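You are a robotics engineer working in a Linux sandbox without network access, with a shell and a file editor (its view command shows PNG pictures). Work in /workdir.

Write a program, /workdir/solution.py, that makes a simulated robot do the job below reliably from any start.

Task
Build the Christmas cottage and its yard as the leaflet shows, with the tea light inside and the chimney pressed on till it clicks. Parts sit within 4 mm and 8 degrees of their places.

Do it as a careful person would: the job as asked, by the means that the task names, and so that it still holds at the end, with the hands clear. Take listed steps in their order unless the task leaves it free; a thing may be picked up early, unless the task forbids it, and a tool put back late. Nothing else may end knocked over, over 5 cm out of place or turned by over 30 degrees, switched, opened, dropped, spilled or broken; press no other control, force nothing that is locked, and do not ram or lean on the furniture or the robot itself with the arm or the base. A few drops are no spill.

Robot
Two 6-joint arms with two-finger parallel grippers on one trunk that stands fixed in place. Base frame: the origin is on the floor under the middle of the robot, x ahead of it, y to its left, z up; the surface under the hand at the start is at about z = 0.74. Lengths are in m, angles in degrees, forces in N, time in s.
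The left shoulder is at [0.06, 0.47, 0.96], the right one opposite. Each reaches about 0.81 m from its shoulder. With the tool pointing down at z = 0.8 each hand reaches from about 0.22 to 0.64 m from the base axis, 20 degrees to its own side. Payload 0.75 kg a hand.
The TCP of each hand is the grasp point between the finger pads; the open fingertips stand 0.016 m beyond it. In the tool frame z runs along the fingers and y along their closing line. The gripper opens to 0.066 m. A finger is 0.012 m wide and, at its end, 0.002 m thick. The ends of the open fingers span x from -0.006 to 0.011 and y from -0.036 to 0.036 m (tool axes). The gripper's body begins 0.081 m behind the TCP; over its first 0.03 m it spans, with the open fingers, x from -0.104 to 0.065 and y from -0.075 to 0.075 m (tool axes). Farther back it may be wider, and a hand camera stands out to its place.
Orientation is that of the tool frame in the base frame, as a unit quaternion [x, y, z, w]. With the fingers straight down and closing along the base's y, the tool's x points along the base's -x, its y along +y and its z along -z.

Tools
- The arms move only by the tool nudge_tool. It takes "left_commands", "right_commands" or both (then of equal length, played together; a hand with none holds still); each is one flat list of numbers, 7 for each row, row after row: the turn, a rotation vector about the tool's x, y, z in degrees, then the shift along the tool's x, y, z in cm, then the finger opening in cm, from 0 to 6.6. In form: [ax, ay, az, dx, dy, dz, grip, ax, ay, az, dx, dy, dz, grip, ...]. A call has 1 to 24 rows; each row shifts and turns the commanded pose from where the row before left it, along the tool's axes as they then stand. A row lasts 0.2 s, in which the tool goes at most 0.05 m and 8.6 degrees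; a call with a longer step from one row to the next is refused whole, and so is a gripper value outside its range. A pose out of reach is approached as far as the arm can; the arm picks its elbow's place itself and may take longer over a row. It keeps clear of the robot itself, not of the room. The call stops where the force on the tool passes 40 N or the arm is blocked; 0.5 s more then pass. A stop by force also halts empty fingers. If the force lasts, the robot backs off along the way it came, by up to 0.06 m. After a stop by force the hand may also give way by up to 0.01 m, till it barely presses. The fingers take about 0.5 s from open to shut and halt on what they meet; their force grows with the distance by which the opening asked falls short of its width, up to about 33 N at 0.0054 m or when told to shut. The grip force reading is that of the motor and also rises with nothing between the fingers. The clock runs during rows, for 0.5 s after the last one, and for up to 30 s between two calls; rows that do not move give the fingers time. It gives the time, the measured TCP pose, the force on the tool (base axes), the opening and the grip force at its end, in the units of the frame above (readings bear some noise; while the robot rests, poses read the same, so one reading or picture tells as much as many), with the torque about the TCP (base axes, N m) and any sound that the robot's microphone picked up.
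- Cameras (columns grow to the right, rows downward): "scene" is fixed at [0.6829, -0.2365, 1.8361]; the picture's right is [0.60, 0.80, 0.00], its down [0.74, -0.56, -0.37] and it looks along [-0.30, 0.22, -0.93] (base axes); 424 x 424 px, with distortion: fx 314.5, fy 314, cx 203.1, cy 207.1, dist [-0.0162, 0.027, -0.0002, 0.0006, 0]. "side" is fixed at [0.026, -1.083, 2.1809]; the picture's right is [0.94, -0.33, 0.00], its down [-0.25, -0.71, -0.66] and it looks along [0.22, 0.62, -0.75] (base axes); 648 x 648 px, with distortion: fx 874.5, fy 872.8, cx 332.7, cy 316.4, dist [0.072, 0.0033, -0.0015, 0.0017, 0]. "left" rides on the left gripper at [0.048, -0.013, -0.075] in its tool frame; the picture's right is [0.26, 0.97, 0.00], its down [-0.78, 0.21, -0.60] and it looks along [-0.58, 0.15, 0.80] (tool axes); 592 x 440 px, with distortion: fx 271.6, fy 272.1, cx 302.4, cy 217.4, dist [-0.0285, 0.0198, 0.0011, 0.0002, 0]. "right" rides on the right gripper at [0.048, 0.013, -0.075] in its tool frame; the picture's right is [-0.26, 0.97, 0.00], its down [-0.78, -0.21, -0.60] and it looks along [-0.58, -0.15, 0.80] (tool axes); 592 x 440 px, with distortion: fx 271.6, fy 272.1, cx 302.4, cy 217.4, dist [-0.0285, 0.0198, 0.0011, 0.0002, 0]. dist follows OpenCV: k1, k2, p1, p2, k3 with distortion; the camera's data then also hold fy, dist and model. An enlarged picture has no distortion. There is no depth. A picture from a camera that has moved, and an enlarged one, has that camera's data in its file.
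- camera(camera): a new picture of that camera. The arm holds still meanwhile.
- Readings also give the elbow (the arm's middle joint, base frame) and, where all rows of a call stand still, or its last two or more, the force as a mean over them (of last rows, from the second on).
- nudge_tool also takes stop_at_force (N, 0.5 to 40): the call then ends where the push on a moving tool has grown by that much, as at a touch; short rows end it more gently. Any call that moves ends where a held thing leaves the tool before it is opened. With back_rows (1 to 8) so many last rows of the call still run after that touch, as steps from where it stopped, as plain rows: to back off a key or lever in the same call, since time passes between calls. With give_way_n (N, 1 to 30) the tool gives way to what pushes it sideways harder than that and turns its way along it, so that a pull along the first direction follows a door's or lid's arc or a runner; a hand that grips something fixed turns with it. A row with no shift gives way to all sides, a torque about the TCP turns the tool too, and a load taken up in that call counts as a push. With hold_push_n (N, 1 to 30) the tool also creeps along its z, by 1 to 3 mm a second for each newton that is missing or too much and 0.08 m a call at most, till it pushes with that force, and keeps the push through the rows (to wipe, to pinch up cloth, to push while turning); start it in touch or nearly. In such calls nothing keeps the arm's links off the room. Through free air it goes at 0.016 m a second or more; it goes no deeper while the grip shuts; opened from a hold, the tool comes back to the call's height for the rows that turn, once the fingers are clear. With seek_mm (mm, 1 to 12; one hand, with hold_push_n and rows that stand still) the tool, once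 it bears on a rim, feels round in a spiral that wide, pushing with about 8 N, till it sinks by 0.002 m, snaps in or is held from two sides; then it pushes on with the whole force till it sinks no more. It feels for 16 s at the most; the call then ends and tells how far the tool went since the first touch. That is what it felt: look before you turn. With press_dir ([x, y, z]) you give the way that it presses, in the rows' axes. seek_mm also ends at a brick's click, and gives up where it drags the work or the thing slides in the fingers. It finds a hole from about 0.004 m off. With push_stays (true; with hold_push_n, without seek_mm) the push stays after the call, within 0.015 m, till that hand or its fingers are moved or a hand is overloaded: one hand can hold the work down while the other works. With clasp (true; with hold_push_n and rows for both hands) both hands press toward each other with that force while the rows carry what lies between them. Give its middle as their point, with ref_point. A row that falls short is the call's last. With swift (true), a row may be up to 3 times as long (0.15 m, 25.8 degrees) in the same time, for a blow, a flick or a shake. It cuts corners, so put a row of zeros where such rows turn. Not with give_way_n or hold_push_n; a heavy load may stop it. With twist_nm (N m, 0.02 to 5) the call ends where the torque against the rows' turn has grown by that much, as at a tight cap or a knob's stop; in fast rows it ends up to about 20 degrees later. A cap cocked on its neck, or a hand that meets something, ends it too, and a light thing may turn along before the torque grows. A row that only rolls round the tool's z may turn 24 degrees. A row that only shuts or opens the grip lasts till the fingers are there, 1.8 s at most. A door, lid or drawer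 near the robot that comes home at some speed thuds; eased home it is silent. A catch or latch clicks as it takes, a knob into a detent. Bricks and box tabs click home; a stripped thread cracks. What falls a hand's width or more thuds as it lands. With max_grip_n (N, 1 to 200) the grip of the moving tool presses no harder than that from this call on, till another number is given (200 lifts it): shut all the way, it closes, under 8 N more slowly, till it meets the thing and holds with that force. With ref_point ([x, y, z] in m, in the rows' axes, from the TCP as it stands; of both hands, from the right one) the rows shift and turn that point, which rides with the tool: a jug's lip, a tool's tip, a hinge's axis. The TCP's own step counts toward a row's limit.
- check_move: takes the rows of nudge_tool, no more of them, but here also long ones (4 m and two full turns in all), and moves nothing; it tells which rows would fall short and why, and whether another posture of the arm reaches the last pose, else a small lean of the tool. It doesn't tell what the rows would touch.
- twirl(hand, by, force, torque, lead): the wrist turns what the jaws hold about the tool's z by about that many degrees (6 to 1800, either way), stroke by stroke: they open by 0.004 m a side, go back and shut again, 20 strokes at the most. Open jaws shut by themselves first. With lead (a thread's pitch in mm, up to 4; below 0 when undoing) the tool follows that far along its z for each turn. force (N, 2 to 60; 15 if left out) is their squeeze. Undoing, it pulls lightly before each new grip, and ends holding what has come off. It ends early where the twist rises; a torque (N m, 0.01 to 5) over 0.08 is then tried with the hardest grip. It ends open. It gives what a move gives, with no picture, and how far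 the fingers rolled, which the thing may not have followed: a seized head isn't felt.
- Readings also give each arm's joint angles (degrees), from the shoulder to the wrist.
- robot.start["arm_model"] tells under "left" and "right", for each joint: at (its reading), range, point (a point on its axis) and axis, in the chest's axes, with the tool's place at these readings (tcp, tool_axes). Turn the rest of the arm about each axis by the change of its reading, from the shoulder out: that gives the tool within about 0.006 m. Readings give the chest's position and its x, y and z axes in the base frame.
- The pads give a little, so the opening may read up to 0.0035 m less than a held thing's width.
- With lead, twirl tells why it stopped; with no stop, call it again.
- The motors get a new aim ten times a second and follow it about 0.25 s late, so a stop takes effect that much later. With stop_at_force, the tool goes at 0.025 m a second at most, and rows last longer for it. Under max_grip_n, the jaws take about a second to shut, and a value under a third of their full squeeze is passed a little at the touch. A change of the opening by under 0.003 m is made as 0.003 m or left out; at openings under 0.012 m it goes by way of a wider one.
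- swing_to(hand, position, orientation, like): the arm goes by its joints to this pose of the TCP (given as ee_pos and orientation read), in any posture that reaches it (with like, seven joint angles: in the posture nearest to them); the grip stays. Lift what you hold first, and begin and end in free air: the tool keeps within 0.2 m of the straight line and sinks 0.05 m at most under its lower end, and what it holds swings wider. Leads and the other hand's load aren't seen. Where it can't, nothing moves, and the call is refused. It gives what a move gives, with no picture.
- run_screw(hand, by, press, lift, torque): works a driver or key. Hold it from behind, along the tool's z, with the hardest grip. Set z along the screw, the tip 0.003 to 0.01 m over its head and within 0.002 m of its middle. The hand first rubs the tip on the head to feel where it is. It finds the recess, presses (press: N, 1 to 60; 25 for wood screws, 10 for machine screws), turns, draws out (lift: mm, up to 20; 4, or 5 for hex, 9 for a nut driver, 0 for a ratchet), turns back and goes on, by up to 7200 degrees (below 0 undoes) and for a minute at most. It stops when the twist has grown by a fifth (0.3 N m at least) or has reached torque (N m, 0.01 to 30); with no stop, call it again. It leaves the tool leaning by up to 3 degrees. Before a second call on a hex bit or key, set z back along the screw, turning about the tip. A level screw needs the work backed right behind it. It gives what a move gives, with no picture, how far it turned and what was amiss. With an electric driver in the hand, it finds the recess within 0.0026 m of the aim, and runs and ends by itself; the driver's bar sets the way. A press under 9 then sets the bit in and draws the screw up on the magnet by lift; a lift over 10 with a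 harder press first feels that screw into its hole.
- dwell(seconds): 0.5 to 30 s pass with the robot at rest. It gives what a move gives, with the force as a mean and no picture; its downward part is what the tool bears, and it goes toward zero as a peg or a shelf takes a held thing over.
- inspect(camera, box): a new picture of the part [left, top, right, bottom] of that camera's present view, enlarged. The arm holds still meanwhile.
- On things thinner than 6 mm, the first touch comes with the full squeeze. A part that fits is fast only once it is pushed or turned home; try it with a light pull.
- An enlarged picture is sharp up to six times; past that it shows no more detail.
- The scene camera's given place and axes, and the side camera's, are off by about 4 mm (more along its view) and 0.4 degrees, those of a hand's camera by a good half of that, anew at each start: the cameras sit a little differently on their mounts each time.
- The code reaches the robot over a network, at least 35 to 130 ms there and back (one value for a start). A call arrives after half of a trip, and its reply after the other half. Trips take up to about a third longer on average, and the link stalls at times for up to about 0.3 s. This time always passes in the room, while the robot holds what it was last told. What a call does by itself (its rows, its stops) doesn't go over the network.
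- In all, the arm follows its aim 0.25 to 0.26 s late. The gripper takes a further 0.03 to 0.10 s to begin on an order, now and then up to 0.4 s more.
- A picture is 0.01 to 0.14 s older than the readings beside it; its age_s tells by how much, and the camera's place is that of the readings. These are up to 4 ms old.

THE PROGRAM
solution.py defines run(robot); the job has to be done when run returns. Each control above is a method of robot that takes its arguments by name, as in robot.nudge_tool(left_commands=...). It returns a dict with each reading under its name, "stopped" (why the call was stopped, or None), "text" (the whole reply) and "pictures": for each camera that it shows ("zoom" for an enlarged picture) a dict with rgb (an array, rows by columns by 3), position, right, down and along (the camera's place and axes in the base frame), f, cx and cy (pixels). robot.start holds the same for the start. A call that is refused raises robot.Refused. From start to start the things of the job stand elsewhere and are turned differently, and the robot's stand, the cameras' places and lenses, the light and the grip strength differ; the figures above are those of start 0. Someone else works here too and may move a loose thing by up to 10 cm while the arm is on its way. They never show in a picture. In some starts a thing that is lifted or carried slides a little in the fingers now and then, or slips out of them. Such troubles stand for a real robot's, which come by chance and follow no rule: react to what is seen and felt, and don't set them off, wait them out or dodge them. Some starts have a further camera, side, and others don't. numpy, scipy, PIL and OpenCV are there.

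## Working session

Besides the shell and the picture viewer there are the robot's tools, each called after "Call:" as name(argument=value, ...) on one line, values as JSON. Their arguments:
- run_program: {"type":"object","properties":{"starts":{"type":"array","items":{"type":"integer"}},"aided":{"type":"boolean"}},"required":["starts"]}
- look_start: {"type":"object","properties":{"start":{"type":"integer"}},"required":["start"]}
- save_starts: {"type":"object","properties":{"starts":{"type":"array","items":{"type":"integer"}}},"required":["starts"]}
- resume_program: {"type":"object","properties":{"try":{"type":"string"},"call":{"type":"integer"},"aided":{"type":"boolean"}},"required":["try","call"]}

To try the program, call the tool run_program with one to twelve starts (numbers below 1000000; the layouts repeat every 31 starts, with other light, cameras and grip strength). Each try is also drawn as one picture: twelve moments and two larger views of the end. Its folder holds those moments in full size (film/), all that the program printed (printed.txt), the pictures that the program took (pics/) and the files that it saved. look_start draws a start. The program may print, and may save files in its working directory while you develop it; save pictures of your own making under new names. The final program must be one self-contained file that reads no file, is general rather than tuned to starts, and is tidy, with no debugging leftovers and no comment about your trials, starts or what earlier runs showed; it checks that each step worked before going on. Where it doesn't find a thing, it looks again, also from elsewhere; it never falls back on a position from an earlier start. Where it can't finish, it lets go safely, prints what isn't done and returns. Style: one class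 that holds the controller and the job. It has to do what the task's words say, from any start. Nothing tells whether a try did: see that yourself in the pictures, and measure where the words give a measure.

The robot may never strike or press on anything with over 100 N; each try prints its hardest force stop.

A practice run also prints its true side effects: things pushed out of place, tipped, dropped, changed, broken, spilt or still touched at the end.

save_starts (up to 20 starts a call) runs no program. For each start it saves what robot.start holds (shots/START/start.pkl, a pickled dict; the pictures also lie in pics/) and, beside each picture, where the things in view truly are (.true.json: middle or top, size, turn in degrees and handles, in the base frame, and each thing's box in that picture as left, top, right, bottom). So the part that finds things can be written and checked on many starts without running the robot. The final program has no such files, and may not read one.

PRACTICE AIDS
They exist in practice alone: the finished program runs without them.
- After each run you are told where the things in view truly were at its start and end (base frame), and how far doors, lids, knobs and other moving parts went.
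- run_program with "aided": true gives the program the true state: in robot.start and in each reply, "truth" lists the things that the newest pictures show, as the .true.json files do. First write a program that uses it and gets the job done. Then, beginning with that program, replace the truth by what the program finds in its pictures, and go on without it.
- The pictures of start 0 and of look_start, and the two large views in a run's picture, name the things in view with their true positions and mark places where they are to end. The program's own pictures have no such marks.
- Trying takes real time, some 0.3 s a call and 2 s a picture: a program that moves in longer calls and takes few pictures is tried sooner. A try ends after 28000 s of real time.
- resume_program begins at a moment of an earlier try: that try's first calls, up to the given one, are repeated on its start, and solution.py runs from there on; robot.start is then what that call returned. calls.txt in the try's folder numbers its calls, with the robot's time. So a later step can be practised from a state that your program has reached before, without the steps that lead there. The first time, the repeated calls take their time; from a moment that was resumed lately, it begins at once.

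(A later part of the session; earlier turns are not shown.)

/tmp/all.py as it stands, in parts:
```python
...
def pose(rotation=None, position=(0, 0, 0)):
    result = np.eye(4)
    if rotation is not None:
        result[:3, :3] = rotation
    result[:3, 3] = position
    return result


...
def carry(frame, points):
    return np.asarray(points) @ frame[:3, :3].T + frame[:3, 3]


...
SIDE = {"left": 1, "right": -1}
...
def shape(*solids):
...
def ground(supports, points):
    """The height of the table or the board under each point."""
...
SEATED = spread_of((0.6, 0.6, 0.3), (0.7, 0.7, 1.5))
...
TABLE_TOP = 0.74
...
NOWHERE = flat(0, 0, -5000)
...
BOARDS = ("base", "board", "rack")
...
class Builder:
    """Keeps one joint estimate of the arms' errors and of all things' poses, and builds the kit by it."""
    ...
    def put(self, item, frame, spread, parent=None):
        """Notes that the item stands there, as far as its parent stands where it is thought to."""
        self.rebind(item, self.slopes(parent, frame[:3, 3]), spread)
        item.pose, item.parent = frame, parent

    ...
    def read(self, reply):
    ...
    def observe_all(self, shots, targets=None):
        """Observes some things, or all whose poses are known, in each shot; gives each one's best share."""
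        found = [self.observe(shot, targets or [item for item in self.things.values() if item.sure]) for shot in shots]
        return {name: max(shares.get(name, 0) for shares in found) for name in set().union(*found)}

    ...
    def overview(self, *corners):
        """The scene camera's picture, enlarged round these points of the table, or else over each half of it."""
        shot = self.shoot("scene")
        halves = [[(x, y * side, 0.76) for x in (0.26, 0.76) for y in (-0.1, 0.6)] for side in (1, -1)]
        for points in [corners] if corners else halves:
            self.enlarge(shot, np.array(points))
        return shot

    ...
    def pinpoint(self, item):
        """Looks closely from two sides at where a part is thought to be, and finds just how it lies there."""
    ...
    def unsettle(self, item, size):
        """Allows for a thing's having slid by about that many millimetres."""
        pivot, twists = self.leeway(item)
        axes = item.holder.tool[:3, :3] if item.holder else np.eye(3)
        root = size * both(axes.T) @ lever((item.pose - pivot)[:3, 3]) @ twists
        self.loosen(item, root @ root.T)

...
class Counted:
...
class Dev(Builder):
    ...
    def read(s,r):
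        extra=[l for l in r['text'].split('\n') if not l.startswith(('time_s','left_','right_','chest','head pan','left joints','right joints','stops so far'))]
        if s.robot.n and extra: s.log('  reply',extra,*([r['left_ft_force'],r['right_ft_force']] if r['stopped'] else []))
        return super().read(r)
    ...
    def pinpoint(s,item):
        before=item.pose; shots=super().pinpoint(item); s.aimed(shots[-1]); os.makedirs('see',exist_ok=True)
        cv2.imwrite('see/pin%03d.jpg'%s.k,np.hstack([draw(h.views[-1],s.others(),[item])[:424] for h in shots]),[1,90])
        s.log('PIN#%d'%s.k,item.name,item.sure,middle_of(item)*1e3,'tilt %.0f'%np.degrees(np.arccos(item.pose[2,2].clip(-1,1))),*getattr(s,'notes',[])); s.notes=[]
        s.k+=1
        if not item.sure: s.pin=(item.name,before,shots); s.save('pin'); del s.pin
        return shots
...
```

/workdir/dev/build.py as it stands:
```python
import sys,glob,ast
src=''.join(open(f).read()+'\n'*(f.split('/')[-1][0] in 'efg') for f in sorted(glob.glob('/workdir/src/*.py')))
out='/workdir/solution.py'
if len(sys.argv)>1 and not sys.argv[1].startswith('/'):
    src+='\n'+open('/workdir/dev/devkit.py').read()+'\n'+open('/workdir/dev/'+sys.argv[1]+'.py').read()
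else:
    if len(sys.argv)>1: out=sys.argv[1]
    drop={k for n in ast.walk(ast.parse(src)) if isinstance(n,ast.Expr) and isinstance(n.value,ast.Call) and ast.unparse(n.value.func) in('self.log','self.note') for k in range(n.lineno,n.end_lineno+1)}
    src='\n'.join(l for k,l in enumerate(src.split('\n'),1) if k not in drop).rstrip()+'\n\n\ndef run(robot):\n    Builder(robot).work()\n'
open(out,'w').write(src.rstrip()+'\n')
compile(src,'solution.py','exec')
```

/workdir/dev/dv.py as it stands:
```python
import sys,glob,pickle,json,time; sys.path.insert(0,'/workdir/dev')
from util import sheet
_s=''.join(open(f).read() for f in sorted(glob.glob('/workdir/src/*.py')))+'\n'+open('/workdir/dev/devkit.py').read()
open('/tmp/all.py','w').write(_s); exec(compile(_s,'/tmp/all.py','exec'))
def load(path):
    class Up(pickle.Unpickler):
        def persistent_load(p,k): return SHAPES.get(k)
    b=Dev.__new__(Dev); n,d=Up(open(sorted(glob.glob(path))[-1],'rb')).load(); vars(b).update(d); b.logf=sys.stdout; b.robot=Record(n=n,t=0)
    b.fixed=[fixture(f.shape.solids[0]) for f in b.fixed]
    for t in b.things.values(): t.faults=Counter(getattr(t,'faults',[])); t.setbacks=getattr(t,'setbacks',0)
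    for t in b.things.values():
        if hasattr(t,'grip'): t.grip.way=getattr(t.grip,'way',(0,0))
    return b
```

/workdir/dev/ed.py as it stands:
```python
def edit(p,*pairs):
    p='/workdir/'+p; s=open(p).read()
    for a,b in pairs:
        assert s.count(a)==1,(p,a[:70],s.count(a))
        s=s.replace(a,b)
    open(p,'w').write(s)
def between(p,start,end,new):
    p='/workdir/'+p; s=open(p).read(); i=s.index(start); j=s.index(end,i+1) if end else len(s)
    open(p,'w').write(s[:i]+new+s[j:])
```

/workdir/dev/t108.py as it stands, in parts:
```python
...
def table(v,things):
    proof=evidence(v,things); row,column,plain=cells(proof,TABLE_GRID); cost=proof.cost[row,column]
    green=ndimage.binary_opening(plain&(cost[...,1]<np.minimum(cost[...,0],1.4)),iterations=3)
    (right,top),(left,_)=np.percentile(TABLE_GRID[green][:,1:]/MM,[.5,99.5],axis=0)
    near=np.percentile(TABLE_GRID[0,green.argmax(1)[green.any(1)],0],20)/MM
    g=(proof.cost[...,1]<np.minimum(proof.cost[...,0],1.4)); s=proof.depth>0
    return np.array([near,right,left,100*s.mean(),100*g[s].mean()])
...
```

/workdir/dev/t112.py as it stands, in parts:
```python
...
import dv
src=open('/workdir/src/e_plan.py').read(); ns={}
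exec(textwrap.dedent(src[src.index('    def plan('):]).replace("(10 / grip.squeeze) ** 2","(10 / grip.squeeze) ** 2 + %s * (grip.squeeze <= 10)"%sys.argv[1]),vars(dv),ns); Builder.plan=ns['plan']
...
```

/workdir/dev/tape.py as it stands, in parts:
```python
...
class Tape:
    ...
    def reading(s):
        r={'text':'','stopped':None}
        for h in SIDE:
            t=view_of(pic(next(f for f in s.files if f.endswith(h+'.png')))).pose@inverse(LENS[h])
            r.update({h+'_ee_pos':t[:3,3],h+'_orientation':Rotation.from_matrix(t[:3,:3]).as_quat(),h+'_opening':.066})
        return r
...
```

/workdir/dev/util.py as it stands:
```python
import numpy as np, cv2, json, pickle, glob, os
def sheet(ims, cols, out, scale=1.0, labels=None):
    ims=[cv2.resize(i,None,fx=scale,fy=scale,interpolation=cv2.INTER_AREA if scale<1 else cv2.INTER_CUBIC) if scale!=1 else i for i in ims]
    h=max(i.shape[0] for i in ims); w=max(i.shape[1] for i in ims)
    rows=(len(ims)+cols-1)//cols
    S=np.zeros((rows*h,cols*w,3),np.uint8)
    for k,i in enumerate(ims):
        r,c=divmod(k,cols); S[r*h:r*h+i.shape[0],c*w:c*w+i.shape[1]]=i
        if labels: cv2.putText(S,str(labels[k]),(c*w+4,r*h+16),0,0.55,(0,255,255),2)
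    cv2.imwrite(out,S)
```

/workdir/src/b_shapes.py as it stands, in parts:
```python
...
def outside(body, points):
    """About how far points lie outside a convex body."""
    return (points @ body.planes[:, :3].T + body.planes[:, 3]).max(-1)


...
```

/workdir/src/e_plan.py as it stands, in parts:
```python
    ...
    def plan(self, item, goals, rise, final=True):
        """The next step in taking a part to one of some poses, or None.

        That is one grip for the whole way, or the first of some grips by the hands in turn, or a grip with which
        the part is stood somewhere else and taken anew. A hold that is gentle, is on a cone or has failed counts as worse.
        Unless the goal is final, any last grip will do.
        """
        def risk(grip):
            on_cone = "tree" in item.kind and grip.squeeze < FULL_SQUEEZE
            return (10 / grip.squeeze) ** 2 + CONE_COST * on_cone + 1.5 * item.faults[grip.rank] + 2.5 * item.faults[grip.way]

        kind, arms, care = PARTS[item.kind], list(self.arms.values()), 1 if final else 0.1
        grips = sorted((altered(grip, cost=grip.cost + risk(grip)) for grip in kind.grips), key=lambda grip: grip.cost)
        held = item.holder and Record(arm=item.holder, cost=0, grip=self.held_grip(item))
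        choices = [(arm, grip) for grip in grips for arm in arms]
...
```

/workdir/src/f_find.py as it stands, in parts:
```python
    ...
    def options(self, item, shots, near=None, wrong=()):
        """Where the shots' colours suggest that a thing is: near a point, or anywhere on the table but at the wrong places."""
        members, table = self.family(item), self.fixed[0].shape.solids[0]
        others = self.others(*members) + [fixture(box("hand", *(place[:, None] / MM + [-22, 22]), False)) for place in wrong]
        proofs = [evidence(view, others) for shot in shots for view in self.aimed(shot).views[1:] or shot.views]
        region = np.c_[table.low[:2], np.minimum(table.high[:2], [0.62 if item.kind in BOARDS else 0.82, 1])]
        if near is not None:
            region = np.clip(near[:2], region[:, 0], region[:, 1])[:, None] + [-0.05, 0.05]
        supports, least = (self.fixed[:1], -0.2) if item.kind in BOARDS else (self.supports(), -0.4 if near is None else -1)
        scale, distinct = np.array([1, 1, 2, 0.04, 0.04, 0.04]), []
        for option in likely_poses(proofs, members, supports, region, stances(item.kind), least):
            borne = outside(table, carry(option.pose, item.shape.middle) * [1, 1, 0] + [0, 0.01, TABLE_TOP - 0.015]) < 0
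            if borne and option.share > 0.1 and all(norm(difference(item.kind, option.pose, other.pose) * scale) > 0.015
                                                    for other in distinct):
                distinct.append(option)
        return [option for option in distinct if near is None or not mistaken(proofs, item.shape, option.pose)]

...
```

```bash
cd /workdir && sed -n 175,345p src/c_vision.py; grep -n "def ground" -A12 src/*.py; grep -n "def outside" -A6 src/*.py
```

```text
    slopes = edge_slopes(edges, targets, edges.across / edges.pixel[:, None]) @ root
    power, axes = np.linalg.eigh(slopes.T @ slopes / len(slopes))
    sizes = np.sqrt(np.maximum(power[-6:], 1e-9))
    axes, pixels = root @ axes[:, -6:] / sizes, project(view, edges.points)
    rates = np.stack([project(view, edges.points + MM * axis) - pixels for axis in np.eye(3)], -1) / MM
    drift = np.stack([edge_slopes(edges, targets, rates[:, row]) @ axes for row in (0, 1)], 1)
    stride = np.einsum("nij,nj->ni", rates, edges.across * edges.pixel[:, None])
    spans, best, step = 3 * sizes, np.zeros((1, 6)), np.inf
    while step > 2 and spans.max() > 3:
        step = 2.0
        while np.prod(2 * (spans // step) + 1) * len(best) > trials:
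            step *= 1.1
        tries = (best[:, None] + lattice(*zip(np.eye(6) * step, (spans // step).astype(int)))).reshape(-1, 6)
        image = np.log(cv2.GaussianBlur(view.rgb, (0, 0), 0.7 * step) + 20)
        places = pixels + (drift @ tries.T).transpose(2, 0, 1)
        rise = colours_at(image, places + 1.2 * step * stride) - colours_at(image, places - 1.2 * step * stride)
        scores = np.clip(agreement(rise, edges.contrast, 0.7) / (0.6 * norm(edges.contrast)), 0, 1).mean(1)
        best = tries[np.argsort(-scores * np.exp(-norm(tries / sizes) ** 2 / 80))[:4]]
        spans = np.minimum(spans, 0.7 * step)
    return axes @ best[0]


def lattice(*steps):
    """All sums of whole multiples of some twists, each given as (twist, greatest multiple)."""
    counts = np.meshgrid(*[np.arange(-count, count + 1) for _, count in steps])
    return sum(count.reshape(-1, 1) * np.asarray(twist) for count, (twist, _) in zip(counts, steps))


def spread_of(shift, angle):
    """A covariance, from millimetres and degrees (each one number or one for each axis)."""
    return np.diag(np.r_[np.ones(3) * shift * MM, np.ones(3) * angle * DEG] ** 2)


# ---------------------------------------------------------------- finding things by their colours

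HUE_AXES = np.array([[0.333, 0.333, 0.333], [0.707, 0, -0.707], [-0.408, 0.816, -0.408]], np.float32)
KNEE = np.float32(np.log(205 + 20))                           # from here on, the cameras flatten the brightness
BEARINGS = unit(Rotation.create_group("I").apply([0.3, 0.15, 1]))


def unflattened(excess, headroom):
    """How much lighter than a material some pixels are, as evenly in all channels as each one's headroom allows."""
    most = excess + headroom
    return np.minimum(most, np.maximum(excess.max(-1), np.minimum(most.min(-1), 0))[..., None])


def evidence(view, things, step=2):
    """For each material: how much better it explains each pixel than the known things do, from -1 to 1.

    White may look grey in the shade, or be brighter than the camera can show. Pine has about the boards' colour;
    on them it shows by being lighter and warmer than what is round it.
    """
    pixels = np.stack(np.meshgrid(*[np.arange(0.0, size, step) for size in view.size]), -1)
    lens = np.array([[view.focal[0], 0, view.centre[0]], [0, view.focal[1], view.centre[1]], [0, 0, 1]])
    plane = cv2.undistortPoints(pixels.reshape(-1, 1, 2), lens, view.dist)[:, 0]
    depth, material = (values.reshape(pixels.shape[:2]) for values in
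                       cast(things + view.hands, view.pose[:3, 3], unit(np.c_[plane, np.ones(len(plane))]) @ view.pose[:3, :3].T))
    colour, palette = np.log(cv2.GaussianBlur(view.rgb, (0, 0), 0.8)[::step, ::step] + 20), np.log(PALETTE + 20, dtype=np.float32)
    sample = next((material == index for index in GROUNDS if np.sum(material == index) > 0.1 * np.sum(material > 0)),
                  material >= -1)
    tints, headroom = (colour - palette[material])[sample], 10 * np.maximum(colour - KNEE, 0) ** 2
    green = tints @ HUE_AXES[2] - headroom[sample].min(1)     # the unknown things on the table are all less green than it
    excess = (colour - np.median(tints[green >= np.percentile(green, 75)], axis=0))[..., None, :] - palette
    excess[:, :, WHITES] = unflattened(excess[:, :, WHITES], headroom[:, :, None])
    light, warmth, verdure = np.tensordot(HUE_AXES, excess, (1, 3))
    tinge = (warmth ** 2 + verdure ** 2) / (0.025 + 0.15 * norm(palette @ HUE_AXES[1:].T)) ** 2
    own_light, own_tinge = (np.take_along_axis(values, np.maximum(material, 0)[..., None], -1)[..., 0]
                            for values in (light, tinge))
    plain = (material > 0) * np.exp(-own_tinge / 2 - (own_light / 0.4) ** 2 - 30 * headroom.min(2))
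    shade = ndimage.gaussian_filter(plain * own_light, 15) / (ndimage.gaussian_filter(plain, 15) + 0.02)
    cost = np.log1p(((light - shade[..., None]) / 0.22) ** 2 + tinge)
    known = np.full(depth.shape, 2.2)
    for index in np.unique(material[material > 0]):
        known = np.where(ndimage.maximum_filter(material == index, 5), np.minimum(known, cost[..., index]), known)
    gain = np.clip(known[..., None] - cost, -1, 1)
    gain[..., WHITES] = np.maximum(gain[..., WHITES], np.minimum(gain[..., [MATERIAL["snow side"]]], 0))
    gain[cost[..., MATERIAL["hand"]] < known] *= 0.2
    wooden = ndimage.minimum_filter(material == MATERIAL["board"], 5) & (own_tinge < 9)
    if wooden.any():
        glow, blur = colour @ HUE_AXES.T @ [10, 20, 0], 5 * MM * view.focal[0] / np.median(depth[wooden]) / step
        glow -= ndimage.gaussian_filter(wooden * glow, blur) / (ndimage.gaussian_filter(wooden * 1.0, blur) + 1e-6)
        gain[wooden, MATERIAL["pine"]] = np.clip(glow[wooden] - 0.1, -1, 1)
    return Record(view=view, step=step, gain=gain.astype(np.float16), cost=cost[..., :MATERIAL["table"] + 1].copy(),
                  depth=np.where(ndimage.maximum_filter(material == 0, 7) | (material < 0), 0, depth))


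def cells(proof, points):
    """Where points lie in the evidence, and whether they are in plain view there."""
    pixels = project(proof.view, points)
    column, row = np.moveaxis((np.clip(pixels, 0, proof.view.size - 2) / proof.step + 0.5).astype(int), -1, 0)
    return row, column, in_view(proof.view, pixels) & (norm(points - proof.view.pose[:3, 3]) < proof.depth[row, column] + 0.01)


def surface_of(members, most=400):
    """Samples of some things' surface about its middle, in the first one's frame, and from which bearings they show."""
    members = [moved(member, inverse(members[0].pose) @ member.pose) for member in members]
    rows = np.vstack([np.c_[carry(member.pose, rows[:, :3]), rows[:, 3:6] @ member.pose[:3, :3].T, rows[:, 6]]
                      for member in members for rows in [member.shape.patches]])
    marks = np.cumsum(norm(rows[:, 3:6]) ** 0.5)
    chosen, counts = np.unique(np.searchsorted(marks, np.linspace(0, marks[-1], most)), return_counts=True)
    points, areas = rows[chosen, :3], rows[chosen, 3:6] * (counts / norm(rows[chosen, 3:6]) ** 0.5 * marks[-1] / most)[:, None]
    bare = [(cast(members, eye, unit(points - eye))[0] > norm(points - eye) - 2 * MM) | (areas @ eye < 0) for eye in 2 * BEARINGS]
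    middle = np.average(points, 0, norm(areas))
    return Record(middle=middle, points=points - middle, areas=areas, material=rows[chosen, 6].astype(int), bare=np.array(bare))


def fitness(proofs, surface, turns, places, every=1, least=-1):
    """For each pose of a surface: the area that speaks for it less that which speaks against, and all that shows."""
    points = surface.points[::every] @ turns.transpose(0, 2, 1) + places[:, None]
    scores, areas = 0, 0
    for proof in proofs:
        toward = np.einsum("nij,ni->nj", turns, unit(proof.view.pose[:3, 3] - places))
        row, column, plain = cells(proof, points)
        area = np.maximum(toward @ surface.areas[::every].T, 0) * (plain & surface.bare[(toward @ BEARINGS.T).argmax(1), ::every])
        scores = scores + (area * np.maximum(proof.gain[row, column, surface.material[::every]], least)).sum(1)
        areas = areas + area.sum(1)
    return scores, areas


def mistaken(proofs, model, frame):
    """Whether a tree, were it there, would have another tree's colour."""
    crown, gains = model.patches[np.isin(model.patches[:, 6], BRISTLY)], np.zeros(len(BRISTLY))
    for proof in proofs:
        row, column, plain = cells(proof, carry(frame, crown[:, :3]))
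        gains += proof.gain[row[plain], column[plain]][:, BRISTLY].sum(0, dtype=float)
    return gains.any() and BRISTLY[gains.argmax()] != crown[0, 6]


def ground(supports, points):
    """The height of the table or the board under each point."""
    height = np.zeros(points.shape[:-1])
    for item in supports:
        top, local = item.shape.solids[0], carry(inverse(item.pose), points)[..., :2]
        over = np.all((local > top.low[:2]) & (local < top.high[:2]), -1)
        height = np.maximum(height, over * (item.pose[2, 3] + top.high[2]))
    return height


def likely_poses(proofs, members, supports, region, stances, least):
    """The most likely poses of a thing that rests somewhere in a region, best first, each with its score."""
    random, model, surface = np.random.default_rng(0), members[0].shape, surface_of(members)
    skin = model.skin[np.r_[np.unique((model.skin @ BEARINGS.T).argmax(0)), 0:len(model.skin):len(model.skin) // 30]]
    skin, pace = skin - surface.middle, max(model.radius / 6, 6 * MM)

    def rated(turns, spots, sinks, every=1):
        spots = np.c_[spots, np.zeros(len(spots))]
        points = skin @ turns.transpose(0, 2, 1) + spots[:, None]
        floor = ground(supports, spots)
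        spots[:, 2] = (ground(supports, points) - points[..., 2]).max(1) - sinks
        scores, areas = fitness(proofs, surface, turns, spots, every, least)
        perched = np.where(turns[:, 2, 2] > 0.9999, 0.012, spots[:, 2] - floor)
        return spots, scores - 5 * perched * np.abs(scores), scores / (areas + 1e-9)

    grid = np.stack(np.meshgrid(*[np.arange(low, high, pace) for low, high in region], [0], indexing="ij"), -1).squeeze(2)
    grid[..., 2] = ground(supports, grid) + min(-skin[:, 2].min(), 0.025)
    rough = np.max([fitness(proofs, surface, np.tile(turn(axis * 90 * DEG), (grid.size // 3, 1, 1)), grid.reshape(-1, 3), 8, 0)[0]
                    for axis in (0 * Z, X, Y)], 0)
    rough = ndimage.gaussian_filter(rough.reshape(grid.shape[:2]), 1).ravel()
    found, grid, faint = [], grid.reshape(-1, 3)[:, :2], 0.3 * rough.max()
    for _ in range(10):
        if rough.max() <= faint:
            break
        peak = grid[rough.argmax()]
        rough[norm(grid - peak) < 2.6 * pace] = 0
        turns, sinks = (np.repeat(values, 8, 0) for values in stances)
        spots = peak + random.normal(size=(len(turns), 2)) * pace
        scores = rated(turns, spots, sinks, 4)[1].reshape(-1, 8)
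        ranking = np.argsort(-scores.max(1))
        best = np.union1d(ranking[:8], ranking[stances[0][ranking, 2, 2] > 0.9999][:2])
        best, rows = 8 * best + scores[best].argmax(1), 24 * np.arange(len(best))
        for scale in np.geomspace(1.2, 0.12, 9):
src/c_vision.py:303:def ground(supports, points):
src/c_vision.py-304-    """The height of the table or the board under each point."""
src/c_vision.py-305-    height = np.zeros(points.shape[:-1])
src/c_vision.py-306-    for item in supports:
src/c_vision.py-307-        top, local = item.shape.solids[0], carry(inverse(item.pose), points)[..., :2]
src/c_vision.py-308-        over = np.all((local > top.low[:2]) & (local < top.high[:2]), -1)
src/c_vision.py-309-        height = np.maximum(height, over * (item.pose[2, 3] + top.high[2]))
src/c_vision.py-310-    return height
src/c_vision.py-311-
src/c_vision.py-312-
src/c_vision.py-313-def likely_poses(proofs, members, supports, region, stances, least):
src/c_vision.py-314-    """The most likely poses of a thing that rests somewhere in a region, best first, each with its score."""
src/c_vision.py-315-    random, model, surface = np.random.default_rng(0), members[0].shape, surface_of(members)
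src/b_shapes.py:41:def outside(body, points):
src/b_shapes.py-42-    """About how far points lie outside a convex body."""
src/b_shapes.py-43-    return (points @ body.planes[:, :3].T + body.planes[:, 3]).max(-1)
src/b_shapes.py-44-
src/b_shapes.py-45-
src/b_shapes.py-46-def patches(solids, count=240):
src/b_shapes.py-47-    """Samples of the outer surface, as rows of: point, normal times area, material."""
```

```bash
cd /workdir && P=runs/051_start152/pics; dev/show v/a.png 4 330 $P/774_zoom.png $P/777_zoom.png $P/779_zoom.png $P/1015_zoom.png
```

```text
(no output)
```

View /workdir/v/a.png

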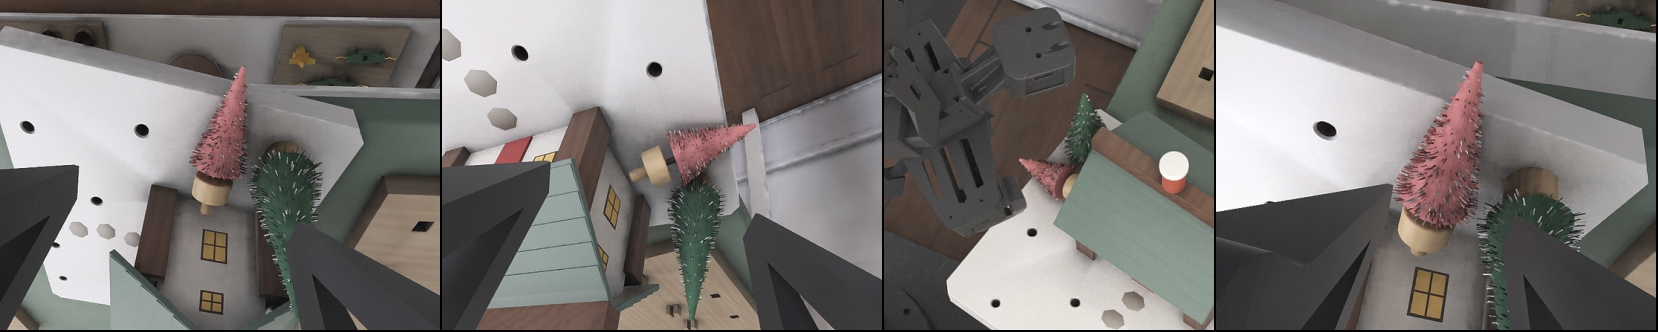

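```bash
cd /workdir && export OMP_NUM_THREADS=1 && sed -n 1,40p dev/tape.py; cat runs/051_start152/pics/774_zoom.json; sed -n 345,365p src/c_vision.py
```

```text
# replays the survey of a run from its saved pictures
from dv import *
import os
LENS={'left':pose(turn(np.array([-31.25,-24.0,72.45])*DEG),np.array([48.7,-12.65,-74.1])*MM),'right':pose(turn(np.array([-25.67,-33.4,100.8])*DEG),np.array([48.05,12.57,-75.8])*MM)}
def pic(f):
    d=json.load(open(f[:-3]+'json')); d['rgb']=cv2.imread(f)[...,::-1]; return d
class End(Exception): pass
class Tape:
    class Refused(Exception): pass
    def __init__(s,d):
        fs=sorted(glob.glob(d+'/pics/*.png'),key=lambda f:int(os.path.basename(f).split('_')[0]))
        s.files=[f for f in fs if '/000_' not in f]; s.start=dict(s.reading(),pictures={h:pic(d+'/pics/000_%s.png'%h) for h in SIDE})
    def reading(s):
        r={'text':'','stopped':None}
        for h in SIDE:
            t=view_of(pic(next(f for f in s.files if f.endswith(h+'.png')))).pose@inverse(LENS[h])
            r.update({h+'_ee_pos':t[:3,3],h+'_orientation':Rotation.from_matrix(t[:3,:3]).as_quat(),h+'_opening':.066})
        return r
    def give(s,k):
        if not s.files[0].endswith(k+'.png'): raise End()
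        return {'pictures':{k:pic(s.files.pop(0))}}
    def camera(s,camera): return s.give(camera)
    def inspect(s,camera,box): return s.give('zoom')
class Taped(Dev):
    def outlook(s,index):
        if [f.split('_')[-1][:-4] for f in s.robot.r.files[:5]]!=['scene','zoom','zoom','left','right']: raise End()
        Builder.read(s,s.robot.r.reading()); s.log('OUTLOOK',index); s.shots=[s.overview(),*map(s.shoot,SIDE)]; return s.shots
    def save(s,n): pass
def taped(d,cls=Taped):
    w='/tmp/tape/'+os.path.basename(d); os.makedirs(w,exist_ok=True); os.chdir(w); return cls(Tape(d))
def tapes(): return [d for d in sorted(glob.glob('/workdir/runs/*')) if all(os.path.exists(d+'/pics/'+f) for f in('000_left.png','003_scene.png','008_scene.png','012_right.png'))]
if __name__=='__main__':
    b=taped(glob.glob('/workdir/runs/'+sys.argv[1])[0]); b.logf=sys.stdout
    try: b.survey()
    except (End,Trouble) as e: print(repr(e))
{"position": [0.2047, 0.0911, 0.9304], "right": [-0.0851, 0.9903, -0.1106], "down": [0.5883, 0.1395, 0.7964], "along": [0.8041, 0.0027, -0.5945], "f": 457.0, "cx": 254.2, "cy": 362.4, "age_s": 0.047}        for scale in np.geomspace(1.2, 0.12, 9):
            turns, spots, sinks = (np.repeat(values[best], 24, 0) for values in (turns, spots, sinks))
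            noise = random.normal(size=(len(turns), 5)) * scale * (np.arange(len(turns)) % 24 > 0)[:, None]
            noise[:, 2:4] *= turns[:, 2:, 2] < 0.9999
            turns, spots = Rotation.from_rotvec(noise[:, 2:] * 12 * DEG).as_matrix() @ turns, spots + noise[:, :2] * pace
            places, scores, shares = rated(turns, spots, sinks, 2 if scale > 0.4 else 1)
            best = rows + scores.reshape(-1, 24).argmax(1)
        found += [Record(pose=pose(turns[row], places[row] - turns[row] @ surface.middle), score=scores[row], share=shares[row])
                  for row in best]
    return sorted(found, key=lambda option: -option.score)
```

```bash
cd /workdir && export OMP_NUM_THREADS=1 && cat > dev/t122.py <<'E'
from tape import *
import dv
os.makedirs('/tmp/tape/x',exist_ok=True); os.chdir('/tmp/tape/x')
def replay(first,at):
    b=load('/workdir/runs/052_start152/cp_redtree_*.pkl'); t=Tape('/workdir/runs/051_start152'); b.robot=Counted(t); b.keep=True; b.k=0
    num=lambda f:int(os.path.basename(f).split('_')[0]); every=t.files
    it=b.things['pink tree']; it.sure=it.done=False; b.put(it,NOWHERE,SEATED)
    t.files=[f for f in every if num(f)>=767]; Builder.read(b,t.reading()); b.unsettle(b.things['base'],8)
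    import io; b.logf=io.StringIO()
    b.observe_all([b.overview(),*map(b.shoot,SIDE)])
    t.files=[f for f in every if num(f)>=first]; b.logf=sys.stdout
    it.pose=pose(None,np.array(at)-it.shape.middle)
    def watch(views,alone=False):
        Builder.read(b,t.reading()); return b.arms[t.files[0].split('_')[-1][:-4]]
    b.watch_from=watch; b.viewpoints=lambda *a,**k:[]
    print('table',b.fixed[0].shape.solids[0].low,'base',b.things['base'].pose[:3,3]*1e3)
    b.pinpoint(it); return b
if __name__=='__main__':
    for first,at in ((757,[.32,.04,.77]),(773,[.31,.10,.78]),(858,[.31,.10,.78]),(953,[.31,.10,.78]),(1005,[.39,.06,.78])): replay(first,at)
E
cd dev && python t122.py 2>&1 | cut -c1-200
```

```text
table [ 0.33 -0.57  0.71] base [423.53  47.05 760.1 ]
[6 0s]   see#3 l sur 1.1 base:75/78(0.1) rack:26/26(0.6) 
[8 0s]   see#4 l sur 1.0 base:173/174(0.6) boar:42/42(0.7) rack:16/16(0.7) 
[11 0s] PIN#5 pink tree False [320.  40. 770.] tilt 0
Traceback (most recent call last):
  File "/workdir/dev/t122.py", line 19, in <module>
    for first,at in ((757,[.32,.04,.77]),(773,[.31,.10,.78]),(858,[.31,.10,.78]),(953,[.31,.10,.78]),(1005,[.39,.06,.78])): replay(first,at)
                                                                                                                            ~~~~~~^^^^^^^^^^
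  File "/workdir/dev/t122.py", line 17, in replay
    b.pinpoint(it); return b
    ~~~~~~~~~~^^^^
  File "/tmp/all.py", line 2648, in pinpoint
    if not item.sure: s.pin=(item.name,before,shots); s.save('pin'); del s.pin
                                                      ~~~~~~^^^^^^^
  File "/tmp/all.py", line 2656, in save
    s.dump('cp_%s_%d.pkl'%(name.replace(' ',''),s.robot.n),(s.robot.n,{k:v for k,v in vars(s).items() if k not in('robot','logf','fits','lastfit')+('moves',)*(name!='end')}))
    ~~~~~~^^^^^^^^^^^^^^^^^^^^^^^^^^^^^^^^^^^^^^^^^^^^^^^^^^^^^^^^^^^^^^^^^^^^^^^^^^^^^^^^^^^^^^^^^^^^^^^^^^^^^^^^^^^^^^^^^^^^^^^^^^^^^^^^^^^^^^^^^^^^^^^^^^^^^^^^^^^^^^^^^^^^
  File "/tmp/all.py", line 2653, in dump
    with open(path,'wb') as f: P(f).dump(obj)
                               ~~~~~~~~~^^^^^
AttributeError: Can't get local object 'replay.<locals>.watch'
```

```bash
cd /workdir && export OMP_NUM_THREADS=1 && grep -n "def fixture" -A6 src/*.py; grep -n "def skin_of" -A3 src/*.py; grep -n "def shape" -A16 src/b_shapes.py; cat > /tmp/e2.py <<'E'
import sys; sys.path.insert(0,'/workdir/dev')
from ed import edit
edit('src/f_find.py',
('''        region = np.c_[table.low[:2], np.minimum(table.high[:2], [0.62 if item.kind in BOARDS else 0.82, 1])]
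        if near is not None:
            region = np.clip(near[:2], region[:, 0], region[:, 1])[:, None] + [-0.05, 0.05]
        supports, least = (self.fixed[:1], -0.2) if item.kind in BOARDS else (self.supports(), -0.4 if near is None else -1)
''','''        supports, least = (self.fixed[:1], -0.2) if item.kind in BOARDS else (self.supports(), -0.4 if near is None else -1)
        corner = np.vstack([table.low, *map(skin_of, supports[1:2])]).min(0)  # the base may overhang the table
        region = np.c_[corner[:2], np.minimum(table.high[:2], [0.62 if item.kind in BOARDS else 0.82, 1])]
        if near is not None:
            region = np.clip(near[:2], region[:, 0], region[:, 1])[:, None] + [-0.05, 0.05]
'''),
('''            borne = outside(table, carry(option.pose, item.shape.middle) * [1, 1, 0] + [0, 0.01, TABLE_TOP - 0.015]) < 0
''','''            borne = ground(supports, carry(option.pose, item.shape.middle) + 0.01 * Y) > 0
'''))
edit('dev/t122.py',("    b.watch_from=watch;","    b.save=lambda n:0; b.watch_from=watch;"))
E
python /tmp/e2.py; cd dev && python t122.py 2>&1 | cut -c1-200 | grep -v see#
```

```text
src/b_shapes.py:212:def fixture(body):
src/b_shapes.py-213-    """A part of the room. Only the points of other things are tried against it."""
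src/b_shapes.py-214-    return Record(kind="room", name="room", pose=np.eye(4), shape=bounds([body], body.corners))
src/b_shapes.py-215-
src/b_shapes.py-216-
src/b_shapes.py-217-def moved(item, frame):
src/b_shapes.py-218-    return Record(kind=item.kind, name=item.name, shape=item.shape, pose=frame)
src/b_shapes.py:235:def skin_of(item):
src/b_shapes.py-236-    return carry(item.pose, item.shape.skin)
src/b_shapes.py-237-
src/b_shapes.py-238-
98:def shape(*solids):
99-    marks = np.vstack([body.marks for body in solids if body.traced] or [np.zeros((0, 14))])
100-    skin = np.vstack([body.corners for body in solids] + [body.marks[:, :3] for body in solids])
101-    skin = skin[np.unique(np.round(skin / (3 * MM)), axis=0, return_index=True)[1]]
102-    return Record(**vars(bounds(solids, skin)), points=marks[:, 0:3], along=marks[:, 3:6],
103-                  faces=(marks[:, 6:9], marks[:, 9:12]), length=marks[:, 12], material=marks[:, 13].astype(int),
104-                  lot=np.arange(len(marks)) * 0.6180339887 % 1, patches=patches(solids))
105-
106-
107-def plate(material, outline, thickness):
108-    """A board. Its sides are mostly in shade, and only the edges of its top are sharp."""
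109-    return (solid(material, [(x, y, z) for x, y in outline for z in (-0.1, 0)]),
110-            solid(material + " side", [(x, y, z) for x, y in outline for z in (-thickness, -0.1)], False))
111-
112-
113-def window(x, z, width=16.6, height=24.6):
114-    return [box(material, (x - width / 2 + rim, x + width / 2 - rim), (-depth, depth),
table [ 0.33 -0.57  0.71] base [423.53  47.05 760.1 ]
[11 0s] PIN#5 pink tree True [322.16  93.19 775.27] tilt 100 0.60/1.53/0.65 0.51/1.28/0.57 0.43/1.13/0.60 0.47/1.02/0.52 0.35/0.72/0.44
table [ 0.33 -0.57  0.71] base [423.53  47.05 760.1 ]
[11 0s] PIN#5 pink tree True [323.53  92.66 775.34] tilt 103 0.64/1.94/0.73 0.57/1.68/0.62 0.46/1.01/0.43 0.38/0.98/0.42 0.33/0.93/0.35
table [ 0.33 -0.57  0.71] base [423.53  47.05 760.1 ]
[11 0s] PIN#5 pink tree True [323.5   92.72 775.27] tilt 103 0.60/1.87/0.68 0.56/1.57/0.51 0.45/1.04/0.49 0.37/0.96/0.47 0.34/0.86/0.49
table [ 0.33 -0.57  0.71] base [423.53  47.05 760.1 ]
Traceback (most recent call last):
  File "/workdir/dev/t122.py", line 19, in <module>
    for first,at in ((757,[.32,.04,.77]),(773,[.31,.10,.78]),(858,[.31,.10,.78]),(953,[.31,.10,.78]),(1005,[.39,.06,.78])): replay(first,at)
                                                                                                                            ~~~~~~^^^^^^^^^^
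  File "/workdir/dev/t122.py", line 17, in replay
    b.pinpoint(it); return b
    ~~~~~~~~~~^^^^
  File "/tmp/all.py", line 2645, in pinpoint
    before=item.pose; shots=super().pinpoint(item); s.aimed(shots[-1]); os.makedirs('see',exist_ok=True)
                            ~~~~~~~~~~~~~~~~^^^^^^
  File "/tmp/all.py", line 1770, in pinpoint
    arm = self.watch_from([view for arm in self.arms.values() if not arm.load for view in
  File "/workdir/dev/t122.py", line 14, in watch
    Builder.read(b,t.reading()); return b.arms[t.files[0].split('_')[-1][:-4]]
                                        ~~~~~~^^^^^^^^^^^^^^^^^^^^^^^^^^^^^^^^
KeyError: 'zoom'
```

```bash
cd /workdir && export OMP_NUM_THREADS=1 && cat > /tmp/e3.py <<'E'
import sys; sys.path.insert(0,'/workdir/dev')
from ed import edit
edit('src/e_plan.py',
('''        That is one grip for the whole way, or the first of some grips by the hands in turn, or a grip with which
        the part is stood somewhere else and taken anew. A hold that is gentle, is on a cone or has failed counts as worse.
        Unless the goal is final, any last grip will do.
''','''        That is one grip for the whole way, or the first of several: the hands may pass the part on, and it may be stood
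        somewhere and taken anew. A hold that is gentle, is on a cone or has failed counts as worse.
        Unless the goal is final, any last grip will do.
'''))
E
python /tmp/e3.py; python dev/build.py exp19
```

```text
(no output)
```

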